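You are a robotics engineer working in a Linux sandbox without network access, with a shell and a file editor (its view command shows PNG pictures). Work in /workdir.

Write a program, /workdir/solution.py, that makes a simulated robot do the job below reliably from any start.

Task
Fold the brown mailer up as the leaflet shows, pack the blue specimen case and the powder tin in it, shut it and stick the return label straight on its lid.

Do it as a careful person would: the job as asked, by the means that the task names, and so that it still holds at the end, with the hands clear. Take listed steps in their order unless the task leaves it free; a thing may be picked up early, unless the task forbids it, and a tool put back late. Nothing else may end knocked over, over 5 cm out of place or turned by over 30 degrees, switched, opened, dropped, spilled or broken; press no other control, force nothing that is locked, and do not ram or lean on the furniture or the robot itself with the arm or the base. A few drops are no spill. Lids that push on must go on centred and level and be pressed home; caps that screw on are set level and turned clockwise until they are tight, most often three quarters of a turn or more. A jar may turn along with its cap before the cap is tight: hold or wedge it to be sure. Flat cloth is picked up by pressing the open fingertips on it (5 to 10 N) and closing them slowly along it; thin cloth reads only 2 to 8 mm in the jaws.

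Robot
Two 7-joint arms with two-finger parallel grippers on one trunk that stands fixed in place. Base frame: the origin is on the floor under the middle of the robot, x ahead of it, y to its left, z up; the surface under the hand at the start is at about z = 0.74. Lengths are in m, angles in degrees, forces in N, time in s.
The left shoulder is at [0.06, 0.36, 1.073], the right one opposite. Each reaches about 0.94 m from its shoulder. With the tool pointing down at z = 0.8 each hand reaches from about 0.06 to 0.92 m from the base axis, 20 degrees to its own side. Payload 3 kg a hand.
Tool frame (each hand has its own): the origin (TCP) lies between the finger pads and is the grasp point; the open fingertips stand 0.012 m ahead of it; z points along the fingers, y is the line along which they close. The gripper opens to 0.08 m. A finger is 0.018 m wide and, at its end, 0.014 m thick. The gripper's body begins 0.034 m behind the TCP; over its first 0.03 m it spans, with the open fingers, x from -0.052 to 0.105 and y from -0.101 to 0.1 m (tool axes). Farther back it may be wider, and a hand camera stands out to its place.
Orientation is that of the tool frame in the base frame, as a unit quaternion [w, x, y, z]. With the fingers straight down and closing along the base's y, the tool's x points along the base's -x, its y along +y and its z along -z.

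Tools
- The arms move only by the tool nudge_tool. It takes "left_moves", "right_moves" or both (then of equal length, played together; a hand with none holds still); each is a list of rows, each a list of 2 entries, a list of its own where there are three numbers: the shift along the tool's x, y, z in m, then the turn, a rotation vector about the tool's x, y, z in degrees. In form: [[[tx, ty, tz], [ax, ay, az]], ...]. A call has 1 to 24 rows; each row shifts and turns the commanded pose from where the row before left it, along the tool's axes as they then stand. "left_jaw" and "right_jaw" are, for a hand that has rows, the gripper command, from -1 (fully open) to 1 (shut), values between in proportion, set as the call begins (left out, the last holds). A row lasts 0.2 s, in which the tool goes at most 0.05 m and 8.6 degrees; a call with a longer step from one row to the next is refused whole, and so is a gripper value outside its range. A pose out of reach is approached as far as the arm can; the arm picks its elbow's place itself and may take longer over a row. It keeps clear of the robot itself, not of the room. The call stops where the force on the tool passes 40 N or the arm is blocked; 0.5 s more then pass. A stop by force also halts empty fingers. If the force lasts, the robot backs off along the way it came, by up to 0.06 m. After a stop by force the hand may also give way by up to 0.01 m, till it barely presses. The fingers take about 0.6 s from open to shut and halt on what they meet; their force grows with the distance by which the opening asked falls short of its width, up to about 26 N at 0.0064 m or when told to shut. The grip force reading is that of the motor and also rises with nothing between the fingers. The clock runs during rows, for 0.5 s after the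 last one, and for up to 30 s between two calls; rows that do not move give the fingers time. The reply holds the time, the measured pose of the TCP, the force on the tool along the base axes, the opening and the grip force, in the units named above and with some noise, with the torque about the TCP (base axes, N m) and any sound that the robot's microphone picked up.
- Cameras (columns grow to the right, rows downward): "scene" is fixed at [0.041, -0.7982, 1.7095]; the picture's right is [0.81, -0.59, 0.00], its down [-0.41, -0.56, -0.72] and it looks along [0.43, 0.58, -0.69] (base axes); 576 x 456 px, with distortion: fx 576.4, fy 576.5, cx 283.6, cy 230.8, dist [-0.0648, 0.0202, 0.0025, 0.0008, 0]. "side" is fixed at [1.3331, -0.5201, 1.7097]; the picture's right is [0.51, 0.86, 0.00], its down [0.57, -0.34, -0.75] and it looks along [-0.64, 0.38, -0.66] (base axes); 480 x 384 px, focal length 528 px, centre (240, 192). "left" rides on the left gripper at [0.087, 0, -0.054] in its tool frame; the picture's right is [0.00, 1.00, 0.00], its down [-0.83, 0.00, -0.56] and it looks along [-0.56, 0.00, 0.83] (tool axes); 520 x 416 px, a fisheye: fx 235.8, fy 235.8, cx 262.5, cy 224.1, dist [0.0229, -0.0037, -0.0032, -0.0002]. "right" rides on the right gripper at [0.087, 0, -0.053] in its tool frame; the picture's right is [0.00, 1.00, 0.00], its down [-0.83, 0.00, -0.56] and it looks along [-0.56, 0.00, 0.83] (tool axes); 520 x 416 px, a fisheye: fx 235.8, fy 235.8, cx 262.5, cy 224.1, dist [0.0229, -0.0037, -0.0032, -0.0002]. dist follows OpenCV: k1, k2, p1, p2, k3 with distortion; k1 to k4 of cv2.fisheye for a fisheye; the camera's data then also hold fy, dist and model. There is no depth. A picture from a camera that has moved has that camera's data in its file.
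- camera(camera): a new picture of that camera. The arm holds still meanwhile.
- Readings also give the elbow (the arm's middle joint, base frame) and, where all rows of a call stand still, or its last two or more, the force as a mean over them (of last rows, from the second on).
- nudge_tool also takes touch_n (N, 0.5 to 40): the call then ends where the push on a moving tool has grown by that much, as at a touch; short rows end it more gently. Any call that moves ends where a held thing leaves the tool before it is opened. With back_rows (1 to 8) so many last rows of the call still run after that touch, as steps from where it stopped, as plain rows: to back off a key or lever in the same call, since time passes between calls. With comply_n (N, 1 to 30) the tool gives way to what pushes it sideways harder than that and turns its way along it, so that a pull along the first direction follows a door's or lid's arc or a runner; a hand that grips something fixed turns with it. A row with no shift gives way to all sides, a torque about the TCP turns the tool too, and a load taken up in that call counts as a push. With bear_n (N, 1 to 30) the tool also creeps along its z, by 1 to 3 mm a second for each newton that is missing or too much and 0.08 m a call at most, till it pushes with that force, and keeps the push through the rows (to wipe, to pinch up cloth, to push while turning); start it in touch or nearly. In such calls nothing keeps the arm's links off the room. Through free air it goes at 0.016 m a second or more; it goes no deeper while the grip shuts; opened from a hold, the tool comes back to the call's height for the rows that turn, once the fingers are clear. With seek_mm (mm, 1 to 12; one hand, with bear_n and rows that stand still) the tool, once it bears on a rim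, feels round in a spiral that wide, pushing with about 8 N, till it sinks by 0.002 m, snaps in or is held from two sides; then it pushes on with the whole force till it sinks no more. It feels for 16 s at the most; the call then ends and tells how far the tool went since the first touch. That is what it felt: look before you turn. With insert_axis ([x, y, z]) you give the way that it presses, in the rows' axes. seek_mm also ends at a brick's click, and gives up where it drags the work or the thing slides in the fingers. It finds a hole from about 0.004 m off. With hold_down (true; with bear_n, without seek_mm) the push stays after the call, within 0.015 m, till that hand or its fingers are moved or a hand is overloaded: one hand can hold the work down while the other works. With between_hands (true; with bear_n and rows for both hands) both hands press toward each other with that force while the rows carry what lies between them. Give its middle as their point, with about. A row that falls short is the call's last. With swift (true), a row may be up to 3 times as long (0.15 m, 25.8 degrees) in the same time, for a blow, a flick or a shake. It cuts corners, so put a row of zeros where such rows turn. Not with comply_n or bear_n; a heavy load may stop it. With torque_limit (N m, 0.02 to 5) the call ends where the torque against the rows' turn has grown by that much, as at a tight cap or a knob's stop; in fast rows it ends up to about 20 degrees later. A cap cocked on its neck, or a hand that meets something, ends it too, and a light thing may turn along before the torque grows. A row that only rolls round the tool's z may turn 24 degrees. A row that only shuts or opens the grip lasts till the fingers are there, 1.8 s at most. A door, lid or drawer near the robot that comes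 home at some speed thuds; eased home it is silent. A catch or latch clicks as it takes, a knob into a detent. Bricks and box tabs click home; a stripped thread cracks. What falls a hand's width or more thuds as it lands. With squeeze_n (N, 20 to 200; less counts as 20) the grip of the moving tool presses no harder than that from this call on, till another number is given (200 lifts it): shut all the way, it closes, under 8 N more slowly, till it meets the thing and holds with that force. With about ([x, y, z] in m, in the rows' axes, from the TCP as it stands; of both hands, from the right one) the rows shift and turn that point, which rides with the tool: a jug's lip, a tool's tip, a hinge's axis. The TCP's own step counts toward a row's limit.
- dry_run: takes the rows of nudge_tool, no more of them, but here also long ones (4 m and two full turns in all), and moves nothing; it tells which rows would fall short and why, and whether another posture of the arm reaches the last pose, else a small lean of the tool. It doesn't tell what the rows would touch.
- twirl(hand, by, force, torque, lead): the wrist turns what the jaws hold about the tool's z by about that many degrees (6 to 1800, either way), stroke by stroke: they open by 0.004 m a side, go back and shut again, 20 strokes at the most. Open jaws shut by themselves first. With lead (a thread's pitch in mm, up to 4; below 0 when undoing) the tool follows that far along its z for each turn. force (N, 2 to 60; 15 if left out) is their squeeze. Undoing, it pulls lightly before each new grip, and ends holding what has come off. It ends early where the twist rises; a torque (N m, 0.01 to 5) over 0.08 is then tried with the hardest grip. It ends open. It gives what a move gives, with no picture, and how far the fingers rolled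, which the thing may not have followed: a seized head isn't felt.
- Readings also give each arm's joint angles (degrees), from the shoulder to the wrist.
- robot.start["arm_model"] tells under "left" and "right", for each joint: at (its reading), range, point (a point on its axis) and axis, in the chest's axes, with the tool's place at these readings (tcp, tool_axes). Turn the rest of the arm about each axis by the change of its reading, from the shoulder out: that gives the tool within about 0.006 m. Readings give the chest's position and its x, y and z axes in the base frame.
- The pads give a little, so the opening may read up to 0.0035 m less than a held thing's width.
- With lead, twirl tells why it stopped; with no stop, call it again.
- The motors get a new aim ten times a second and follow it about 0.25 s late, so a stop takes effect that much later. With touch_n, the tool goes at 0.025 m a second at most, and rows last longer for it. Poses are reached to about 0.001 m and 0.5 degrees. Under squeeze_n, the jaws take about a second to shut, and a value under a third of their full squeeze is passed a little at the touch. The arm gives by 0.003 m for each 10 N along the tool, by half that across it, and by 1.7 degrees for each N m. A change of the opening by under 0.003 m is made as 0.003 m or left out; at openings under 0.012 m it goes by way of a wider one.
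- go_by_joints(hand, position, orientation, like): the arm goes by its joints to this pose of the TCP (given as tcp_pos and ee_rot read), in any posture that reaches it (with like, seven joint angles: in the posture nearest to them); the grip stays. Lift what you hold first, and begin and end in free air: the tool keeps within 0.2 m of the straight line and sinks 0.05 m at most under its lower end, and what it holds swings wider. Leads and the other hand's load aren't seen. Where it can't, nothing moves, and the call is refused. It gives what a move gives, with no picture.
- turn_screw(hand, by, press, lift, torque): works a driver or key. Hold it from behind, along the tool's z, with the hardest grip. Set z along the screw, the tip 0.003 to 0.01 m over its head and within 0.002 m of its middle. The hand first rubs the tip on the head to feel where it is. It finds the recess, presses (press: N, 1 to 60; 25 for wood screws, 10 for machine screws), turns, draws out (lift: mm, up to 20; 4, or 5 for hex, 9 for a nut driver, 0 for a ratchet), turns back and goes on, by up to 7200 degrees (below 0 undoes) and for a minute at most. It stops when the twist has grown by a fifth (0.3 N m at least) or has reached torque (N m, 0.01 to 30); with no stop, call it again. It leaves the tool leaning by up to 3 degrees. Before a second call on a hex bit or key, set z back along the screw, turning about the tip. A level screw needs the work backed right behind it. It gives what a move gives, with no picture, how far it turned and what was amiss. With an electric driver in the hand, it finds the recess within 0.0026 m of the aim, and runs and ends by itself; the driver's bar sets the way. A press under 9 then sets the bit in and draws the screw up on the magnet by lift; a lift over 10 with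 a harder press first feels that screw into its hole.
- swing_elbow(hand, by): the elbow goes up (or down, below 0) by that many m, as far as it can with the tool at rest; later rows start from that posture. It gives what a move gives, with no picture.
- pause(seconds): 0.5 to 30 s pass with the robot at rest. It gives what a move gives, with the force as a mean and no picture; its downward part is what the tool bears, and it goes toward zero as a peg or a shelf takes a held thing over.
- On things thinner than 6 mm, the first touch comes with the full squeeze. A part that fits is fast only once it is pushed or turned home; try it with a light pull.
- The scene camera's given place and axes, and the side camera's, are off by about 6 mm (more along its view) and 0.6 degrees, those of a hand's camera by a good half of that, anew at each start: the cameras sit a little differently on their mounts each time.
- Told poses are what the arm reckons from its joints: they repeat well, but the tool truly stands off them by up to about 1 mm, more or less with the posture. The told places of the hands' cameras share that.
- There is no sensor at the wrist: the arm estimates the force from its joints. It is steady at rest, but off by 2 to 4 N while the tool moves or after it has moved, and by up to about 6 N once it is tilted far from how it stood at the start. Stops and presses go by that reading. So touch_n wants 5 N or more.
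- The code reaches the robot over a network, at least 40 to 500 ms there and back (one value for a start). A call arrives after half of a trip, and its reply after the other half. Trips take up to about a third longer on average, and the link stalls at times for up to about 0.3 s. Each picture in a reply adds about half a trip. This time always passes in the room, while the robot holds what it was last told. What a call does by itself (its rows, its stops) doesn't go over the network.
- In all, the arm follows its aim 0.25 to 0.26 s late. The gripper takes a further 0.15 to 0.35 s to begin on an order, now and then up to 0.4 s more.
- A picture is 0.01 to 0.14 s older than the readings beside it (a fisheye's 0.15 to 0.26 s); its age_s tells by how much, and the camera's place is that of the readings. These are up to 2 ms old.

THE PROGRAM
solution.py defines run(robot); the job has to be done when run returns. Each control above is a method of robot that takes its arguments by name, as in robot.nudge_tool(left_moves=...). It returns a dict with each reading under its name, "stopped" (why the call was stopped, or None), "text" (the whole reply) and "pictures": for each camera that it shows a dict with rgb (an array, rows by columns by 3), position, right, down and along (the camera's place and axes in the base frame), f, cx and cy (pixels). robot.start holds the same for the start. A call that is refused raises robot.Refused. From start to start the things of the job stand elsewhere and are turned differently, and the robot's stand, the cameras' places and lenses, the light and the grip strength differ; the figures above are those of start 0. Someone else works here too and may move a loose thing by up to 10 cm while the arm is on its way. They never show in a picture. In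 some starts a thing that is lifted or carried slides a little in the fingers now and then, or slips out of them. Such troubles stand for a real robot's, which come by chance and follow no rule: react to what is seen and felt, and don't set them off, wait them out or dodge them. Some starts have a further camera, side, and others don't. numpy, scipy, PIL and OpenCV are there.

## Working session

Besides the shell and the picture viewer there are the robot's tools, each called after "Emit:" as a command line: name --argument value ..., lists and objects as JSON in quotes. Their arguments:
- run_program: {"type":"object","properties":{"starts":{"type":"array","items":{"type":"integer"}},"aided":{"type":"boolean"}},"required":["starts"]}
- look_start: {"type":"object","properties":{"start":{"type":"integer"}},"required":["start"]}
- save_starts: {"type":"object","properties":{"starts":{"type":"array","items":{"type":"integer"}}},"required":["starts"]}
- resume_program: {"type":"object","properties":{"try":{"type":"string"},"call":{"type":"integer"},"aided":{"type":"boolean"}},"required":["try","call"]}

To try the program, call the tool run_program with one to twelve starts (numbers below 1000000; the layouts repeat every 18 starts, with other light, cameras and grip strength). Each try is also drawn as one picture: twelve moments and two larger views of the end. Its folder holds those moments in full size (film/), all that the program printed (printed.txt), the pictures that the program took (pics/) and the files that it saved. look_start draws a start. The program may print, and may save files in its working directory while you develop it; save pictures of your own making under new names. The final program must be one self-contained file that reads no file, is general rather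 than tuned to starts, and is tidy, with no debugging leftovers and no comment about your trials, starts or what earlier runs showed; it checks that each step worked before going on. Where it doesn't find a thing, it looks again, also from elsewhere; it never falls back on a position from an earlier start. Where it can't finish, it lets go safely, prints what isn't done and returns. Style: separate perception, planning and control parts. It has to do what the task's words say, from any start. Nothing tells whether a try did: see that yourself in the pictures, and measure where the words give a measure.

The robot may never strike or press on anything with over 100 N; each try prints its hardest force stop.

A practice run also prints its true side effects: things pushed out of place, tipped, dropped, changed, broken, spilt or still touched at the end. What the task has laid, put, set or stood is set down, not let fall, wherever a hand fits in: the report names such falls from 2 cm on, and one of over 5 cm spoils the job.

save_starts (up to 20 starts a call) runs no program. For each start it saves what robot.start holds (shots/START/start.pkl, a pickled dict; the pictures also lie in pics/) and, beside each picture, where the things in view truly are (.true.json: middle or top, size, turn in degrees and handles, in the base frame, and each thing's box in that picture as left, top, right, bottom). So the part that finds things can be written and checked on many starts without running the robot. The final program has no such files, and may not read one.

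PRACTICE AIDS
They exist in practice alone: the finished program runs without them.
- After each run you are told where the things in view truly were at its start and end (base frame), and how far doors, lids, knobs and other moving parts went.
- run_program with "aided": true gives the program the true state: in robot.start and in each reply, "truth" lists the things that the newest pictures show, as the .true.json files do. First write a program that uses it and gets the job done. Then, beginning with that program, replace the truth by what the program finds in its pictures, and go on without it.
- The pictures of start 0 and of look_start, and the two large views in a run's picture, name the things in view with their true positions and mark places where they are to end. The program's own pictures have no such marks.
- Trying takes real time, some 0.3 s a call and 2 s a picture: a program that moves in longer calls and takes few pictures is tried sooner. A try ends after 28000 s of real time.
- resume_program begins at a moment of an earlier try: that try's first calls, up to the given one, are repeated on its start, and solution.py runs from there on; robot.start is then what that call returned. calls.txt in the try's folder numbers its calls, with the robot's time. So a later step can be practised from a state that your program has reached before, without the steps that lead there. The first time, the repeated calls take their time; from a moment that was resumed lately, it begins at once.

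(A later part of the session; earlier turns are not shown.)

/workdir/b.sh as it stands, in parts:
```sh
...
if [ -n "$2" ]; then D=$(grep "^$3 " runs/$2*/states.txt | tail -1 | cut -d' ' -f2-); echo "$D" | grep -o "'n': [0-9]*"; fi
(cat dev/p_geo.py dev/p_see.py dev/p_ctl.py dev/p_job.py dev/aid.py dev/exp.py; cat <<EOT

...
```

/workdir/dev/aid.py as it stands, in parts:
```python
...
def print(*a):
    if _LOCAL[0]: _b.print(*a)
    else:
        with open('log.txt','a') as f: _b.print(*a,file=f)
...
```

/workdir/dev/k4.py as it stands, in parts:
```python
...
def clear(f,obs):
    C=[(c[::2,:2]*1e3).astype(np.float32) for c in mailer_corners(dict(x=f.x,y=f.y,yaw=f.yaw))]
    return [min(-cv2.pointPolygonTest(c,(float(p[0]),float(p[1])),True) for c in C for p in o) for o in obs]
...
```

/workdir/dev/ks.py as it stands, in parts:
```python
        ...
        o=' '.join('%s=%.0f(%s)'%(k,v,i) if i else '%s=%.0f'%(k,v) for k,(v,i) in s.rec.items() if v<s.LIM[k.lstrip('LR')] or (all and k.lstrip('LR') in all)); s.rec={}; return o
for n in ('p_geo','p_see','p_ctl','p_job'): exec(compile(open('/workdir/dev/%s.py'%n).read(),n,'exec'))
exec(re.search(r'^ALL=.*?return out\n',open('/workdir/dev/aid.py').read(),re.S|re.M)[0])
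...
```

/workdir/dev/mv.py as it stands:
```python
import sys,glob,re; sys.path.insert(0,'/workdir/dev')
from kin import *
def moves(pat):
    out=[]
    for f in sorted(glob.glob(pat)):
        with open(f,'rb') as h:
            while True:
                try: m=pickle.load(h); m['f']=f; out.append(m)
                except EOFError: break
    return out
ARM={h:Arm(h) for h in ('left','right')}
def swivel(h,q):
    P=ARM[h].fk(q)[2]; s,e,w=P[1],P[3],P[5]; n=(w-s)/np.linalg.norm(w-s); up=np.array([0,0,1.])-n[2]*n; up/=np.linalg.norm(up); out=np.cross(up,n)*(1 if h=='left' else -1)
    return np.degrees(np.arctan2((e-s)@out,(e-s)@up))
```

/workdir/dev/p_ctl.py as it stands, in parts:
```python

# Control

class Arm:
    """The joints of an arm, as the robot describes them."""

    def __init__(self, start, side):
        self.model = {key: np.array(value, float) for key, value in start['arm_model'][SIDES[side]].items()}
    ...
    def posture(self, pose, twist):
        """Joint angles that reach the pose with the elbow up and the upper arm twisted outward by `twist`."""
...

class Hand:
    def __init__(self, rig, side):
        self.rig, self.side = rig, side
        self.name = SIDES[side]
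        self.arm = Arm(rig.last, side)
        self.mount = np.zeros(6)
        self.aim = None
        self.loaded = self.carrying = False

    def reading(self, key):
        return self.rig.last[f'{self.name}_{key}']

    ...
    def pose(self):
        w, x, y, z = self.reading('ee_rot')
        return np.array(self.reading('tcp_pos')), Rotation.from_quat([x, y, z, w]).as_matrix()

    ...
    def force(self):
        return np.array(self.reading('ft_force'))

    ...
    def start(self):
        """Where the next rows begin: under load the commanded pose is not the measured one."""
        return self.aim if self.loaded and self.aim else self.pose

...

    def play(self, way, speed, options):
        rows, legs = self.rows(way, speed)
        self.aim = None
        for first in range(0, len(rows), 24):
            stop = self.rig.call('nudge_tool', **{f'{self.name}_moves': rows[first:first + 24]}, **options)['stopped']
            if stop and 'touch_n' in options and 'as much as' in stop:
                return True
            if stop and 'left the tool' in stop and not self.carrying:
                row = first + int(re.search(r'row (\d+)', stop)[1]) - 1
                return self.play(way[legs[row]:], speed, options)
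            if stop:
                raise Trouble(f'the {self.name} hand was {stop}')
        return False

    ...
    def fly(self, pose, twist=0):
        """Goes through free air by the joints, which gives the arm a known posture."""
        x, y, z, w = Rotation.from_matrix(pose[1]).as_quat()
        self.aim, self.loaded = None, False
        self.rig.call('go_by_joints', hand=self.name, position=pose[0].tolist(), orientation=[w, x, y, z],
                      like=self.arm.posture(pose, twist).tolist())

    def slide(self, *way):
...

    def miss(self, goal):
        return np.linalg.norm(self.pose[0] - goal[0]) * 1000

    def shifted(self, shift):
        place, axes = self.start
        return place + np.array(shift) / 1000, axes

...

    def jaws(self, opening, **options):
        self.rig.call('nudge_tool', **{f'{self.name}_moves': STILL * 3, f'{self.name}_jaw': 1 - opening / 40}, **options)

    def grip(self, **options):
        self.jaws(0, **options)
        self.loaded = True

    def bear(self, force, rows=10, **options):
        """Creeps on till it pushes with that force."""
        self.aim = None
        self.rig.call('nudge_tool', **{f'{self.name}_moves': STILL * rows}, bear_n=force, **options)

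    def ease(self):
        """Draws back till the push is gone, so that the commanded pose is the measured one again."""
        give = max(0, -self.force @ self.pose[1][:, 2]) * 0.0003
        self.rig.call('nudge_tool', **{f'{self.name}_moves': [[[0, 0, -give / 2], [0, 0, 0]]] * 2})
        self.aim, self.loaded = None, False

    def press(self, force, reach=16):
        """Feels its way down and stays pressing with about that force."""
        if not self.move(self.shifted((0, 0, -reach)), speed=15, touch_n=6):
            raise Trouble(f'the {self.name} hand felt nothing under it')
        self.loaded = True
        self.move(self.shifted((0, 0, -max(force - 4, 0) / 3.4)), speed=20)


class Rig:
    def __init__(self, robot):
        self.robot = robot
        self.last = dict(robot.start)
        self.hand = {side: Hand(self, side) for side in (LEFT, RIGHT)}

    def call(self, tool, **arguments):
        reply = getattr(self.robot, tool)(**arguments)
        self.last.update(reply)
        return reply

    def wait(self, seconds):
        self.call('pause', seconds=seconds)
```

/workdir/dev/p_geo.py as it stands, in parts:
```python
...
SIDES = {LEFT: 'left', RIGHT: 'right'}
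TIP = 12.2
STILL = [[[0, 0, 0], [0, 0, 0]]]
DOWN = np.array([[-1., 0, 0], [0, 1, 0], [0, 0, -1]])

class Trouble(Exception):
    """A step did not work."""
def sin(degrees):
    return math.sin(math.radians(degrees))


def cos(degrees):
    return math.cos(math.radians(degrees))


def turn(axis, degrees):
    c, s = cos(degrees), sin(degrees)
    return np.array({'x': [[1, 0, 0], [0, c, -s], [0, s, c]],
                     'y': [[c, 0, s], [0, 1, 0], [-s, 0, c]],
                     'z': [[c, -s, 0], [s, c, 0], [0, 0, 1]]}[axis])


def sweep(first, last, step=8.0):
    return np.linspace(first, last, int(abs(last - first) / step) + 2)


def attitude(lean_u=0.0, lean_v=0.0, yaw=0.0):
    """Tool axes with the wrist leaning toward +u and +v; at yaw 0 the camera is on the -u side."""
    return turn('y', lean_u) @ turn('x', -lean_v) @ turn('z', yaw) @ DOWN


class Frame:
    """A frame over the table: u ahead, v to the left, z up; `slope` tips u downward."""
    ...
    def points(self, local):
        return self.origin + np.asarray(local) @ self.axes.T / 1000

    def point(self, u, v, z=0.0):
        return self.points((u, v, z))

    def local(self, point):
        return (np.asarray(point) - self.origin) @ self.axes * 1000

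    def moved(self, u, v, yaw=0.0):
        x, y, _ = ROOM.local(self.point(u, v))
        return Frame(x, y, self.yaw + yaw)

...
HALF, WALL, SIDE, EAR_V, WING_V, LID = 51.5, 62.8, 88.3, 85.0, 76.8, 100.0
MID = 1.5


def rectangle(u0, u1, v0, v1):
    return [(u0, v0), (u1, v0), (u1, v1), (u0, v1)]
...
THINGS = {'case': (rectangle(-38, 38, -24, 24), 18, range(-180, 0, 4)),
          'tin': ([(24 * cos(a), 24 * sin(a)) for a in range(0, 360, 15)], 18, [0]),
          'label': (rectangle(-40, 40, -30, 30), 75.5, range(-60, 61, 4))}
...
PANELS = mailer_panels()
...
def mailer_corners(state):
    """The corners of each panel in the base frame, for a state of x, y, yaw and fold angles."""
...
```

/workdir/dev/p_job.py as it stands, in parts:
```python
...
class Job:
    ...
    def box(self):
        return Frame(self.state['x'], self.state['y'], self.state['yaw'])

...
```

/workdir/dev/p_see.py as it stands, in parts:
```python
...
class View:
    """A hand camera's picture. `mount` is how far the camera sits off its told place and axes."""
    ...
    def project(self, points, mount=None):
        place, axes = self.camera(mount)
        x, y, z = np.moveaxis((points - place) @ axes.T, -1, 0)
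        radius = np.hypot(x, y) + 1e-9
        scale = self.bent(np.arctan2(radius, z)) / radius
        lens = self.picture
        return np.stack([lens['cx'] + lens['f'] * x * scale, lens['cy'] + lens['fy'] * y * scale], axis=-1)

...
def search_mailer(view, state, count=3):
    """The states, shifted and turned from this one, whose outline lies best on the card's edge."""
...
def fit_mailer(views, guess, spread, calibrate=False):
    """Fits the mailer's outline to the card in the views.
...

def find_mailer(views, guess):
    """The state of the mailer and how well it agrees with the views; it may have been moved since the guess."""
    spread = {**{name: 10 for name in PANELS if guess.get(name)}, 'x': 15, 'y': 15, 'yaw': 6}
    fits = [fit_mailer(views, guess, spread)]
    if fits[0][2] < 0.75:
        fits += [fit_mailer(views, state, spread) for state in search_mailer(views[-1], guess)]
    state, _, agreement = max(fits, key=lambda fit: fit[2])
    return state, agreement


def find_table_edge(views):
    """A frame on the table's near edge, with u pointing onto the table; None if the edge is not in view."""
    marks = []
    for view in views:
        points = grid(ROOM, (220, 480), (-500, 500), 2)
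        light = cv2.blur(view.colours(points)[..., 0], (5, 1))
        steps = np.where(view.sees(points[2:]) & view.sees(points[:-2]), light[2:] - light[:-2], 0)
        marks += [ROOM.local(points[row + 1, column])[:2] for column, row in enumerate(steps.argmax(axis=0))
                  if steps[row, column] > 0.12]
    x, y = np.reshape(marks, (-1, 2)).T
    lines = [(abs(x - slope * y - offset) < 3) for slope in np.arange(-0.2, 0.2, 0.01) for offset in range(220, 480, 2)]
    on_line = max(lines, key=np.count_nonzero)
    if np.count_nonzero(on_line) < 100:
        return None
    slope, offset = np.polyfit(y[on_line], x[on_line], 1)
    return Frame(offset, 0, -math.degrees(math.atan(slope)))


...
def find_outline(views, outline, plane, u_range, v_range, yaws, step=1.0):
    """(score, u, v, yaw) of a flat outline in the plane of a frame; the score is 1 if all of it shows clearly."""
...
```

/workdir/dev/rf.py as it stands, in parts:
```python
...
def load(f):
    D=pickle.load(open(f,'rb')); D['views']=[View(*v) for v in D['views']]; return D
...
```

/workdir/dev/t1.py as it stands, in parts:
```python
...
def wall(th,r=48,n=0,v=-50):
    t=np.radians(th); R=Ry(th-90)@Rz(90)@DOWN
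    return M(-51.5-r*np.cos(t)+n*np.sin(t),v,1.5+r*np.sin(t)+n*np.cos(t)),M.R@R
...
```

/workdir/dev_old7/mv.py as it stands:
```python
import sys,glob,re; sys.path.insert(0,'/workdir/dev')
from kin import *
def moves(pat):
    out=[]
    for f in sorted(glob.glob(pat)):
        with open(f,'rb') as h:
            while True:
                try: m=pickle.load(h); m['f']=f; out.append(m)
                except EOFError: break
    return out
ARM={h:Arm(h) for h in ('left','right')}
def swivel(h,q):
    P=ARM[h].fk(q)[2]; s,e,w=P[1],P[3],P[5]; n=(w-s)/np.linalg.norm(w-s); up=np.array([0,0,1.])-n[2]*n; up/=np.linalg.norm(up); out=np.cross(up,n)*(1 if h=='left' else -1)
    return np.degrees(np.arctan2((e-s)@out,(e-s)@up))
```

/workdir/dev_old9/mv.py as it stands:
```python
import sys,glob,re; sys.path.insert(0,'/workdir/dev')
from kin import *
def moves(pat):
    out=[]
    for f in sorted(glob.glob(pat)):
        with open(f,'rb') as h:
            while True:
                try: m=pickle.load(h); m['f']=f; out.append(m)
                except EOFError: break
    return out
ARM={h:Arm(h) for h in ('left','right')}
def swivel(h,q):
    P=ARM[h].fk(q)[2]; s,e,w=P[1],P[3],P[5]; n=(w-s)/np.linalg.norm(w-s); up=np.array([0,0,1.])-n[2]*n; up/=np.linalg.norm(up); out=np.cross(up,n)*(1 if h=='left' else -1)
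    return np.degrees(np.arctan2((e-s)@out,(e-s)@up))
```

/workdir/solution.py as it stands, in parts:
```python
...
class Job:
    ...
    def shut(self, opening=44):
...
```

View /workdir/v/a.png

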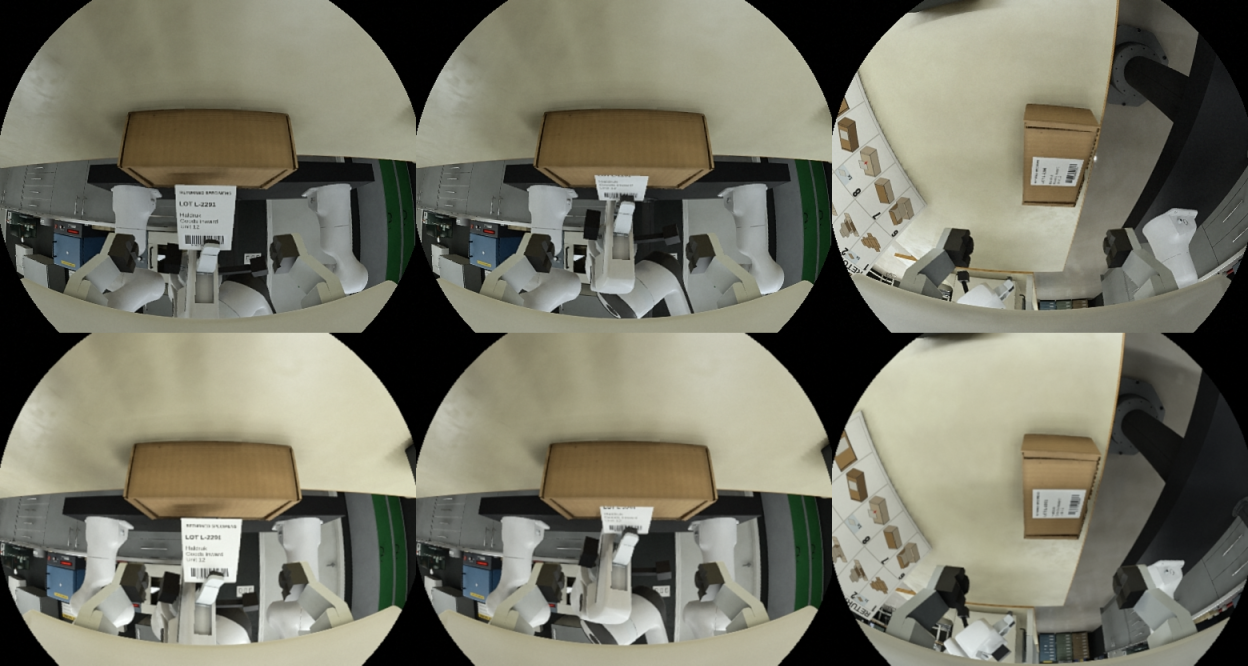

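```bash
cd /workdir; cat dev/rf.py; cat > dev/lb.py <<'E'
import sys,glob,pickle; sys.path.insert(0,'dev')
for n in ('p_geo','p_see'): exec(compile(open('dev/%s.py'%n).read(),n,'exec'))
def looks(pat):
    for f in sorted(glob.glob(pat)):
        L=pickle.load(open(f,'rb')); L['f']=f[5:-4].replace('_start','/').replace('/look',':'); yield L
def vs(L): return [View(*v) for v in L['views']]
E
cat > dev/t5.py <<'E'
from lb import *
for L in looks('runs/049*/look*.pkl'):
    if L['tag']=='held':
        S=L['state']; box=Frame(S['x'],S['y'],S['yaw']); t=L['things']['return label']; c=box.local(t['centre']); T=L['truth']
        p=box.moved(19,0); plane=Frame(p.x,p.y,box.yaw,114,57)
        r=find_outline(vs(L),THINGS['label'][0],plane,(-25,25),(-25,25),np.arange(-20,21,1.))
        print(L['f'],np.round(r,2),'true in plane',np.round(plane.local(t['centre']),1),'yaw',round(t['yaw']+90-box.yaw,1),'box err',[round(S[k]-T[k],1) for k in('x','y','yaw')])
    if L['tag']=='locate' and L['state'].get('lid',0)>80 and L['things'].get('return label',{'centre':[0,0,1]})['centre'][2]<.81:
        S=L['state']; box=Frame(S['x'],S['y'],S['yaw']); t=L['things']['return label']; plane=Frame(box.x,box.y,box.yaw,64)
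        r=find_outline(vs(L),THINGS['label'][0],plane,(-25,25),(-25,25),np.arange(-20,21,1.))
        print('   on lid',np.round(r,2),'true',np.round(plane.local(t['centre']),1),round(t['yaw']+90-box.yaw,1))
E
python3 dev/t5.py
```

```text
"""refit saved looks: rf.py RUNGLOB"""
import sys; sys.path.insert(0,'dev')
from pv import *
def load(f):
    D=pickle.load(open(f,'rb')); D['views']=[View(*v) for v in D['views']]; return D
short=lambda k:''.join(w[0] for w in k.split())
if __name__=='__main__':
  for f in sorted(glob.glob(sys.argv[1])):
    D=load(f)
    if D['tag'] not in('locate','lost'): continue
    t=time.time(); S,q=find_mailer(D['views'],D['guess']); T=D['truth']
    print(f[5:],'%.1fs q=%.2f'%(time.time()-t,q),'err %.1f %.1f %.1f'%tuple(S[k]-T.get(k,S[k]) for k in ('x','y','yaw')),' '.join('%s=%.0f/%.0f'%(short(k),a,T.get(k,-99)) for k,a in S.items() if k in PANELS))
049/2:21 [ 0.87  1.   -2.    0.  ] true in plane [-0.3 -0.4 -0.5] yaw -0.5 box err [np.float64(-0.3), np.float64(1.8), np.float64(-0.5)]
   on lid [ 0.94 -3.    1.    0.  ] true [-2.3  0.9  0. ] -1.5
049/5:21 [ 0.87 -3.   -1.    0.  ] true in plane [-2.5 -0.1 -0.2] yaw -0.8 box err [np.float64(0.6), np.float64(1.8), np.float64(-0.2)]
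   on lid [ 0.95 -3.    2.    1.  ] true [-4.2  2.3  0. ] -0.0
049/6:21 [0.93 3.   0.   0.  ] true in plane [3.8 0.1 2.2] yaw -0.4 box err [np.float64(-0.9), np.float64(1.7), np.float64(0.4)]
   on lid [0.94 3.   2.   1.  ] true [2.6 1.4 0. ] -0.4
049/9:21 [0.95 2.   0.   0.  ] true in plane [4.6 1.  3.5] yaw -0.3 box err [np.float64(-0.5), np.float64(1.6), np.float64(0.3)]
   on lid [0.94 4.   1.   1.  ] true [ 4. -1.  0.] -1.3
```

```bash
cd /workdir; cat > dev/t6.py <<'E'
from lb import *
import time
def mismatch(views, state):
    count = 0
    for view in views:
        drawn = np.zeros(view.clear.shape, np.uint8)
        for corners in mailer_corners(state):
            pixels = view.project((corners[:, None] + corners).reshape(-1, 3) / 2)
            cv2.fillConvexPoly(drawn, cv2.convexHull(np.int32(pixels.round())), 1)
        count += np.count_nonzero((drawn != (view.outside < 0)) & view.clear)
    return count
sh=lambda k:''.join(w[0] for w in k.split())
for L in looks(sys.argv[1]):
    if L['tag'] not in('locate',): continue
    V=vs(L); S=L['state']; m0=mismatch(V,S); out=[]; t=time.time()
    for n in PANELS:
        if S.get(n,0)>20:
            A=np.arange(0,S[n]-15,12); M=[mismatch(V,{**S,n:a})-m0 for a in A]; k=np.argmin(M)
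            if M[k]<-40 or M[0]<150 or (n in L['truth'] and abs(L['truth'][n]-S[n])>15): out.append('%s %.0f>%.0f(%.0f):%d/%d'%(sh(n),S[n],A[k],L['truth'].get(n,-99),M[k],M[0]))
    print(L['f'],m0,' | '.join(out))
E
python3 dev/t6.py 'runs/049_start[25]/look*.pkl' | cut -c1-170;  python3 dev/t6.py 'runs/047_start[19]/look*.pkl' | cut -c1-170
```

```text
049/2:02 4208 
049/2:03 2860 
049/2:04 3563 
049/2:05 3539 
049/2:06 3668 
049/2:07 3292 
049/2:08 4517 lfe 87>72(83):11/53 | lbe 87>72(86):34/103
049/2:09 3509 lfe 88>72(-99):30/98 | lbe 89>72(-99):41/105
049/2:10 7378 rfe 85>60(85):11/66 | rbe 92>72(88):29/81 | row 40>0(45):-1572/-1572
049/2:11 3338 lfe 92>72(-99):29/80 | lbe 88>72(-99):2/26 | rwt 90>0(94):0/0 | riw 90>0(85):0/0
049/2:12 3156 lwt 90>0(91):0/0 | liw 90>0(88):0/0 | rfe 85>60(-99):19/38 | rbe 92>60(-99):0/12 | riw 90>0(-99):0/0
049/2:14 5007 lwt 90>0(91):0/0 | liw 90>0(88):0/0 | rfe 85>60(-99):19/36 | rbe 92>60(-99):0/12 | riw 90>0(-99):0/0
049/2:16 5732 lwt 90>0(91):0/0 | liw 90>0(88):0/0 | rfe 84>60(-99):8/26 | rbe 92>60(-99):0/8 | row 88>12(-99):11/140 | riw 90>0(-99):0/0
049/2:17 4532 lwt 90>0(-99):0/0 | liw 90>0(-99):0/0 | rfe 84>60(89):1/24 | rbe 92>0(89):0/0 | rw 100>0(172):0/0 | row 89>12(90):13/87 | rwt 92>48(94):3/78 | riw 90>0(86):
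049/2:18 2769 lwt 90>0(91):0/0 | liw 90>0(88):0/0 | rfe 84>60(-99):0/30 | rbe 92>60(90):0/26 | riw 90>0(-99):0/0
049/2:20 2812 lwt 90>0(91):0/0 | liw 90>0(88):0/0 | rfe 84>60(-99):0/19 | rbe 92>60(-99):0/25 | riw 90>0(-99):0/0
049/2:23 5296 f 88>60(-99):-56/2239 | lfe 93>72(-99):0/54 | lbe 88>72(90):0/21 | low 90>0(90):57/57 | liw 90>0(88):0/0 | rwt 93>0(94):-1/-1 | riw 90>0(86):0/0
049/5:02 3832 
049/5:03 2927 
049/5:04 3385 
049/5:05 3043 
049/5:06 3537 
049/5:07 3098 
049/5:08 4533 lfe 87>72(85):20/61 | lbe 88>72(84):50/110
049/5:09 3340 lfe 88>72(-99):29/90 | lbe 89>72(84):49/108
049/5:10 7005 rfe 86>60(83):12/70 | rbe 91>72(87):26/69 | row 37>0(43):-1485/-1485
049/5:11 3515 lfe 89>72(-99):12/64 | lbe 88>72(-99):2/24 | rwt 90>0(89):0/0 | riw 90>0(90):0/0
049/5:12 3015 lwt 90>0(94):0/0 | liw 90>0(86):0/0 | rfe 86>60(-99):0/40 | rbe 91>60(-99):0/7 | row 88>12(-99):36/111 | riw 90>0(-99):0/0
049/5:14 4750 lwt 90>0(94):0/0 | liw 90>0(86):0/0 | rfe 86>60(-99):5/43 | rbe 91>72(-99):0/7 | row 88>12(-99):44/108 | riw 90>0(-99):0/0
049/5:16 5681 lwt 90>0(94):0/0 | liw 90>0(86):0/0 | rfe 86>60(-99):9/43 | rbe 91>72(-99):0/9 | row 88>12(-99):52/137 | riw 90>0(-99):0/0
049/5:17 4217 lwt 90>0(-99):0/0 | liw 90>0(-99):0/0 | rfe 86>60(89):4/37 | rbe 91>0(89):0/0 | rw 100>0(172):0/0 | row 89>12(90):20/70 | rwt 92>60(90):0/74 | riw 90>0(90):
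049/5:18 2660 lwt 90>0(94):0/0 | liw 90>0(86):0/0 | rfe 86>60(-99):6/35 | rbe 91>60(90):0/28 | row 88>12(90):-1/113 | riw 90>0(-99):0/0
049/5:20 2634 lwt 90>0(94):0/0 | liw 90>0(86):0/0 | rfe 86>60(-99):0/32 | rbe 91>60(-99):0/22 | riw 90>0(-99):0/0
049/5:23 5412 lfe 89>72(-99):0/48 | lbe 88>72(90):0/31 | low 90>12(90):36/65 | liw 90>0(86):0/0 | rwt 93>0(89):-1/-1 | riw 90>0(90):0/0
047/1:02 3317 
047/1:03 2324 
047/1:04 2559 
047/1:05 2375 
047/1:06 3248 
047/1:07 3888 lbe 88>0(-0):-886/-886
047/1:08 4550 lfe 86>60(81):12/40 | lbe 89>0(-0):-74/-74
047/1:09 3565 lfe 83>60(-99):74/135 | lbe 91>0(-0):-59/-59
047/1:10 7126 fw 64>48(57):55/94 | lbe 90>0(-99):-1040/-1040 | rfe 87>72(86):29/77 | rbe 88>72(86):30/103 | row 43>0(43):-402/-402
047/9:02 2869 
047/9:03 2509 
047/9:04 2447 
047/9:05 2564 
047/9:06 2814 
```

```bash
cd /workdir; grep -n "^palm\|^again" runs/049_start5/log.txt | head -3 | cut -c1-30; python3 - <<'E'
import sys; sys.path.insert(0,'dev')
from mv import *
on=0
for m in moves('runs/049_start5/moves.pkl'):
    if m['k'].get('squeeze_n')==20 and not on: on=1
    if 0<on<17:
        on+=1; r=m['r']; print(m['n'],{k:((len(v),np.round(np.sum(v,0)[0]*1e3,1).tolist()) if isinstance(v,list) else round(v,2)) for k,v in m['k'].items()},(r['stopped'] or '')[:30],np.round(r['right_ft_force']),np.round(r['right_tcp_pos'],4),r['right_gripper_width'])
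E
```

```text
78:palm     t365 c186 456 -59 
82:again    t368 c189 456 -59 
91:palm     t384 c194 456 -58 
183 {'right_moves': (13, [-0.3, -5.7, -2.9]), 'squeeze_n': 20, 'right_jaw': 1.0}  [ 1. -2. -2.] [ 0.4436 -0.1425  0.7774] 0.0095
184 {'right_moves': (10, [0.0, 0.0, 0.0]), 'bear_n': 30}  [ -6. -12.  30.] [ 0.444  -0.1432  0.7748] 0.009
185 {'right_moves': (3, [0.0, 0.0, 0.0]), 'right_jaw': 0.65} stopped in row 1 (right hand): [ 2. -2.  1.] [ 0.4447 -0.1414  0.7745] 0.0188
186 {'right_moves': (10, [0.0, 0.0, 0.0]), 'bear_n': 30}  [-8. -6. 32.] [ 0.445  -0.1408  0.773 ] 0.0188
187 {'right_moves': (3, [0.0, 0.0, 0.0]), 'right_jaw': 0.45}  [ 1.  0. -0.] [ 0.4446 -0.1402  0.7744] 0.0218
188 {'right_moves': (2, [0.0, 0.0, 0.0])}  [1. 0. 0.] [ 0.4446 -0.1402  0.7744] 0.0218
189 {'right_moves': (1, [0.7, -1.7, -1.8])}  [-3.  3. 21.] [ 0.4449 -0.1398  0.7727] 0.0221
190 {'right_moves': (15, [1.0, -2.1, -7.0]), 'squeeze_n': 20, 'right_jaw': 1.0}  [-0.  3.  6.] [ 0.4434 -0.1437  0.7735] 0.0162
191 {'right_moves': (13, [-0.6, 1.8, -6.2])}  [-1. -2. -3.] [ 0.4429 -0.1443  0.7773] 0.0092
192 {'right_moves': (10, [0.0, 0.0, 0.0]), 'bear_n': 30}  [ -6. -10.  29.] [ 0.4432 -0.1441  0.7729] 0.0095
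193 {'right_moves': (3, [0.0, 0.0, 0.0]), 'right_jaw': 0.65}  [0. 1. 1.] [ 0.4431 -0.1435  0.7731] 0.0143
194 {'right_moves': (10, [0.0, 0.0, 0.0]), 'bear_n': 30}  [-8. -2. 31.] [ 0.4437 -0.1418  0.7718] 0.0143
195 {'right_moves': (3, [0.0, 0.0, 0.0]), 'right_jaw': 0.4, 'squeeze_n': 200}  [ 0.  0. -0.] [ 0.4441 -0.1422  0.7721] 0.0244
196 {'right_moves': (2, [0.0, 0.0, 0.0])}  [ 0.  0. -0.] [ 0.4441 -0.1422  0.7721] 0.0244
197 {'right_moves': (10, [-98.9, -160.1, -160.8])}  [ 1. -0. -1.] [ 0.5466 -0.302   0.9196] 0.0244
198 {'right_moves': (1, [2.2, 0.2, -12.6])}  [-0. -0. -2.] [ 0.5438 -0.3014  0.9327] 0.0244
```

```bash
cd /workdir
cat > dev/p_plan.py <<'E'


# Planning. These functions only compute poses; a pose is the TCP's place and the tool's axes in the base frame.

def swung(box, pose, u, by):
    """A pose turned about the crease at u; above 0 it goes toward the lid."""
    spin = box.axes @ turn('y', by) @ box.axes.T
    hinge = box.point(u, 0, MID)
    return hinge + spin @ (pose[0] - hinge), spin @ pose[1]


def carried(pose, old, new, count=3):
    """The way of a pose that rides with a frame from old to new."""
    frames = [Frame(*place) for place in np.linspace((old.x, old.y, old.yaw), (new.x, new.y, new.yaw), count + 1)[1:]]
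    return [(frame.points(old.local(pose[0])), frame.axes @ old.axes.T @ pose[1]) for frame in frames]


def home(site, side, axes=None):
    """Where a hand waits beside the mailer."""
    return site.pose(90, 245 * side, 180, attitude(0, 0, -90 * side) if axes is None else axes)


def viewpoint(x, y, z, yaw):
    return Frame(x, y).pose(0, 0, z, attitude(0, 0, yaw), (-15, 0, TIP))


def choose_site(edge, case, tin, label):
    """The place at the table's edge that is midway between the feeder and the things to be packed."""
    y = (label.moved(-16, 60).y + min(case.y - 42, tin.y + 40)) / 2 + 5
    return edge.moved(max(50, 448 - edge.x), y)


def front_wall_overhangs(box, edge, site):
    """Whether a finger fits under the front wall, clear of the table and of the robot."""
    u, v, _ = edge.local(box.point(-88, -55))
    return max(-60, 340 - edge.x) < u < -4 and abs(v + 55 - site.y) < 35 and abs(box.yaw - site.yaw) < 12


def drag_way(held, box, edge, site):
    """Sideways first, then to the edge; it aims beyond that, because the fingertips slip on the blank."""
    brink = edge.moved(min(62, site.x - edge.x), site.y)
    aside = Frame(box.x, brink.y, box.yaw)
    goal = Frame(brink.x + 0.15 * (brink.x - box.x), brink.y, brink.yaw + 0.35 * (brink.yaw - box.yaw))
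    way = carried(held, box, aside, 1)
    return way + carried(way[0], aside, goal, 5)


def overhang_grip(box, u=0, z=0):
    """The grip on the front wall, which lifts it by 35 degrees as the jaws shut."""
    return box.pose(u - HALF - 45 * cos(35), -55, z + MID + 45 * sin(35), attitude(-55, 0, 90), (0, 0, 0))


def flip_way(box, held, first, last):
    """Tips the base over the back crease; past 60 degrees the front wall bends back to keep the hand high."""
    return [swung(box, swung(box, (held[0] + box.axes[:, 0] * 0.005 * min(1, a / 60), held[1]), -HALF, min(0, 60 - a)), HALF, a)
            for a in sweep(first, last, 6)]


def front_push_way(box, first, last):
    """The fingers rise with the front wall's top edge till it is upright, and then lean on its face."""
    places = [(WALL * cos(a), 80 * sin(a) - 30) if a < 90 else (50 * cos(a), MID + 50 * sin(a) - 2 * cos(a))
              for a in sweep(first, last, 6)]
    return [box.pose(-HALF - 2 - out, -30, z, DOWN, (-9, 0, TIP)) for out, z in places]


def ear_pose(box, side, end, fold, z, radius=38, gap=0):
    """One finger of the open hand on the outer face of the front (end -1) or back (end 1) ear."""
    off = MID + gap
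    u = end * (HALF + (4 if end > 0 else 2) - radius * sin(fold) + off * cos(fold))
    v = side * (EAR_V + radius * cos(fold) + off * sin(fold))
    finger = 40 + 12 * np.clip((fold - 70 if end > 0 else 110 - fold) / 40, 0, 1)
    return box.pose(u, v, z, attitude(0, 38 * side, 90 * side), (9, -side * finger, TIP))


def tuck_pose(box, side, fold, z=26, gap=0):
    """One finger on the back ear, with the hand turned so that it can follow it far in under the lid."""
    off = MID + gap
    return box.pose(65 - 38 * sin(fold) + off * cos(fold), side * (EAR_V + 38 * cos(fold) + off * sin(fold)), z,
                    attitude(-10, 0, 0), (9 * np.clip((90 - fold) / 25, -1, 1), -side * 56, TIP))


def lift_pose(box, side, v, z):
    """One finger under the side panel; the camera passes in front of the panel."""
    return box.pose(-36, v * side, z, attitude(0, 45 * side, 90 * side), (9, -side * 47, TIP))


def lift_way(box, side, *places):
    """Through places given as (distance from the side crease, angle over the table)."""
    return [lift_pose(box, side, SIDE + radius * cos(a) + MID * sin(a), radius * sin(a)) for radius, a in places]


def back_ear_corner(lean):
    """The point on the back ear's top edge that the bracing finger bears on, as the back wall leans back."""
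    return np.array([HALF + 60 * sin(lean) - 23 * cos(lean), 0, MID + 60 * cos(lean) + 23 * sin(lean)])


def roll_pose(box, side, v, z, lean, opening):
    """The outer finger's tip at (v, z), with the jaws across the side wall."""
    return box.pose(-12 - max(0, v - 130) / 10, v * side, z, attitude(0, lean * side), (0, side * opening / 2, TIP))


def item_grip(box, name, item):
    """The frame in which a thing is gripped. Near the mailer the hand is turned so that its body stays clear."""
    if name == 'case':
        return item.moved(-9, 0)
    return Frame(item.x, item.y, 0 if box.local(item.origin)[1] > 215 else -90)


def wing_pose(box, side, fold, gap=0):
    """One finger behind a wing of the upright lid."""
    off = MID + gap
    finger = 39 - 14 * np.clip((fold - 75) / 30, 0, 1)
    return box.pose(HALF - 42 * sin(fold) + off * cos(fold), side * (WING_V + 42 * cos(fold) + off * sin(fold)), 120,
                    attitude(0, 72 * side, 90 * side), (0, side * finger, TIP))


def flap_pose(box, fold, radius=38, gap=0):
    """One finger behind the flap of the upright lid."""
    off = MID + gap
    return box.pose(HALF - radius * sin(fold) + off * cos(fold), 76, TOP + LID + radius * cos(fold) + off * sin(fold),
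                    DOWN, (9 * np.clip((90 - fold) / 15, -1, 1), 0, TIP))


def straddle_pose(box, lid, flap, lean, lift=0):
    """One fingertip on the lid and the other on the flap, which holds both at these angles."""
    def along(angle):
        return np.array([-sin(angle), cos(angle)])

    across = STRADDLE * np.array([-cos(lean), sin(lean)])
    crease = (HALF, TOP) + LID * along(lid)
    on_lid, on_flap = crease + MID * along(lid - 90), crease + MID * along(lid + flap - 90)
    back, _ = np.linalg.solve(np.column_stack([along(lid), along(lid + flap)]), across + on_lid - on_flap)
    u, z = on_lid - back * along(lid) + across / 2 + lift * along(-lean)
    return box.pose(u, -10, z, attitude(lean, 0, 90))


def lid_pose(box, lid, lean=0):
    """The hind fingertip on the lid."""
    return box.pose(HALF - 62 * sin(lid) + MID * cos(lid), -10, TOP + 62 * cos(lid) + MID * sin(lid),
                    attitude(lean, 0, 90), (0, -STRADDLE / 2, TIP))


def label_attitude(label):
    """Tool axes for pinching the label's free end, turned aside so far as the right wrist needs it."""
    bearing = math.degrees(math.atan2(label.y + 360, label.x - 60))
    return attitude(-55, 0, 90) @ turn('y', np.clip(label.yaw - bearing + 24, 0, 42))


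def label_pose(frame, axes, u, z):
    return frame.pose(u, 0, z, axes, (-9, 0, TIP))
E
python3 - <<'E'
p='dev/p_geo.py'; s=open(p).read()
def rep(a,b):
    global s
    assert s.count(a)==1,a
    s=s.replace(a,b)
rep("MID = 1.5\n","MID = 1.5\nTOP = WALL + MID\nSTRADDLE = 44\n")
open(p,'w').write(s)

p='dev/p_see.py'; s=open(p).read()
a=s.index("def find_mailer"); b=s.index("def find_table_edge")
s=s[:a]+'''def mismatch(views, state):
    """In how many pixels the card differs from the mailer in this state."""
    count = 0
    for view in views:
        drawn = np.zeros(view.clear.shape, np.uint8)
        for corners in mailer_corners(state):
            pixels = view.project((corners[:, None] + corners).reshape(-1, 3) / 2)
            cv2.fillConvexPoly(drawn, cv2.convexHull(np.int32(pixels.round())), 1)
        count += np.count_nonzero((drawn != (view.outside < 0)) & view.clear)
    return count


def search_folds(views, state, names):
    """The state with those of the named folds set anew that plainly stand at another angle."""
    for name in names:
        cost, angle = min((mismatch(views, {**state, name: angle}), angle) for angle in range(1, 120, 12))
        if cost < mismatch(views, state) - 300 * len(views):
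            state = {**state, name: angle}
    return state


def find_mailer(views, guess, in_doubt=()):
    """The state of the mailer and how well it agrees with the views; it may have been moved since the guess."""
    def fit(state):
        return fit_mailer(views, state, {**{name: 10 for name in PANELS if state.get(name)}, 'x': 15, 'y': 15, 'yaw': 6})[::2]

    fits = [fit(guess)]
    if fits[0][1] < 0.75:
        fits += [fit(state) for state in search_mailer(views[-1], guess)]
    state, agreement = max(fits, key=lambda result: result[1])
    refolded = search_folds(views, state, in_doubt)
    return (state, agreement) if refolded is state else fit(refolded)


'''+s[b:]
s+='''

def find_label(view, box, u, z, slope):
    """(u, v, yaw) of the label from where it should be over the mailer; None if it doesn't show there."""
    place = box.moved(u, 0)
    plane = Frame(place.x, place.y, place.yaw, z, slope)
    score, *offset = find_outline([view], THINGS['label'][0], plane, (-25, 25), (-25, 25), range(-25, 26))
    return offset if score > 0.6 else None
'''
open(p,'w').write(s)

p='dev/p_ctl.py'; s=open(p).read()
rep("""class Hand:
    def __init__""","""class Hand:
    \"\"\"Moves one arm. While it is `loaded`, its commanded pose `aim` lies deeper than the measured one.\"\"\"

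    def __init__""")
rep("""        self.aim = None
        self.loaded = self.carrying = False
""","""        self.aim, self.loaded = None, False
        self.least_width = 0
        self.taken_from = None
""")
rep("""        \"\"\"Where the next rows begin: under load the commanded pose is not the measured one.\"\"\"
""","""        \"\"\"Where the next rows begin.\"\"\"
""")
a=s.index("    def play(self"); b=s.index("    def miss(self")
s=s[:a]+'''    def nudge(self, rows, opening=None, **options):
        """Plays the rows and gives why they were stopped, if they were."""
        if opening is not None:
            options[f'{self.name}_jaw'] = 1 - opening / 40
            self.least_width = 0
        return self.rig.call('nudge_tool', **{f'{self.name}_moves': rows}, **options)['stopped']

    def play(self, way, speed, options):
        rows, legs = self.rows(way, speed)
        self.aim = None
        for first in range(0, len(rows), 24):
            stop = self.nudge(rows[first:first + 24], **options)
            if stop and 'touch_n' in options and 'as much as' in stop:
                return True
            if stop and 'left the tool' in stop:
                row = first + int(re.search(r'row (\\d+)', stop)[1]) - 1
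                return self.play(way[legs[row]:], speed, options)
            if stop:
                raise Trouble(f'the {self.name} hand was {stop}')
        return False

    def move(self, *way, speed=230, unload=False, **options):
        """Goes through the poses at up to `speed` mm/s; tells whether a touch ended the move."""
        if self.play(way, speed, options):
            return True
        self.loaded = self.loaded and not unload
        if not self.loaded and self.miss(way[-1]) > 6:
            self.play(way[-1:], min(speed, 80), {})
        if self.miss(way[-1]) > (15 if self.loaded else 6):
            raise Trouble(f'the {self.name} hand fell {self.miss(way[-1]):.0f} mm short')
        self.aim = way[-1]
        return False

    def push(self, *way, **options):
        """Moves along the way as far as the work lets it."""
        try:
            self.move(*way, **options)
        except Trouble:
            self.aim = None

    def fly(self, pose, twist=0):
        """Goes through free air by the joints, which gives the arm a known posture."""
        x, y, z, w = Rotation.from_matrix(pose[1]).as_quat()
        self.aim, self.loaded = None, False
        try:
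            self.rig.call('go_by_joints', hand=self.name, position=pose[0].tolist(), orientation=[w, x, y, z],
                          like=self.arm.posture(pose, twist).tolist())
        except Trouble:
            self.move(pose)

'''+s[b:]
a=s.index("    def jaws(self")
s=s[:a]+'''    def jaws(self, opening, **options):
        self.nudge(STILL * 3, opening, **options)

    def grip(self, least, most):
        """Shuts the jaws on something of this thickness; from then on its loss is noticed."""
        self.jaws(0)
        if not least < self.width < most:
            raise Trouble(f'the {self.name} hand closed to {self.width:.1f} mm, not to {least} to {most} mm')
        self.loaded, self.least_width = True, least

    def bear(self, force, rows=STILL * 10, axis=None):
        """Pushes with that force along the tool, or along an axis of the base frame, while it plays the rows."""
        axis = self.pose[1][:, 2] if axis is None else np.array(axis)
        if not self.nudge(rows, bear_n=force, insert_axis=(axis @ self.pose[1]).tolist()):
            self.aim, self.loaded = (self.pose[0] + axis * force / STIFFNESS / 1000, self.pose[1]), True

    def press(self, force, reach=16):
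        """Feels its way down and stays pressing with about that force."""
        if not self.move(self.shifted((0, 0, -reach)), speed=15, touch_n=6):
            raise Trouble(f'the {self.name} hand felt nothing under it')
        self.loaded = True
        self.move(self.shifted((0, 0, (4 - force) / STIFFNESS)), speed=20)


class Rig:
    """The robot with its two hands and its latest readings."""

    def __init__(self, robot):
        self.robot = robot
        self.last = dict(robot.start)
        self.hand = {side: Hand(self, side) for side in SIDES}

    def call(self, tool, **arguments):
        try:
            reply = getattr(self.robot, tool)(**arguments)
        except self.robot.Refused as refusal:
            raise Trouble(f'{tool} was refused: {refusal}') from refusal
        self.last.update(reply)
        for hand in self.hand.values():
            if reply['stopped']:
                hand.aim = None
            if hand.least_width and hand.width < hand.least_width:
                hand.aim, hand.least_width, hand.taken_from = None, 0, None
                raise Trouble(f'the {hand.name} hand lost what it held')
        return reply

    def wait(self, seconds):
        self.call('pause', seconds=seconds)
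'''
rep("# Control\n","# Control\n\nSTIFFNESS = 2.4  # N for each mm that a hand is commanded into the work\nSTILL = [[[0, 0, 0], [0, 0, 0]]]\n\n")
open(p,'w').write(s)
p='dev/p_geo.py'; s=open(p).read()
rep("STILL = [[[0, 0, 0], [0, 0, 0]]]\n","")
open(p,'w').write(s)
E
```

```text
(no output)
```

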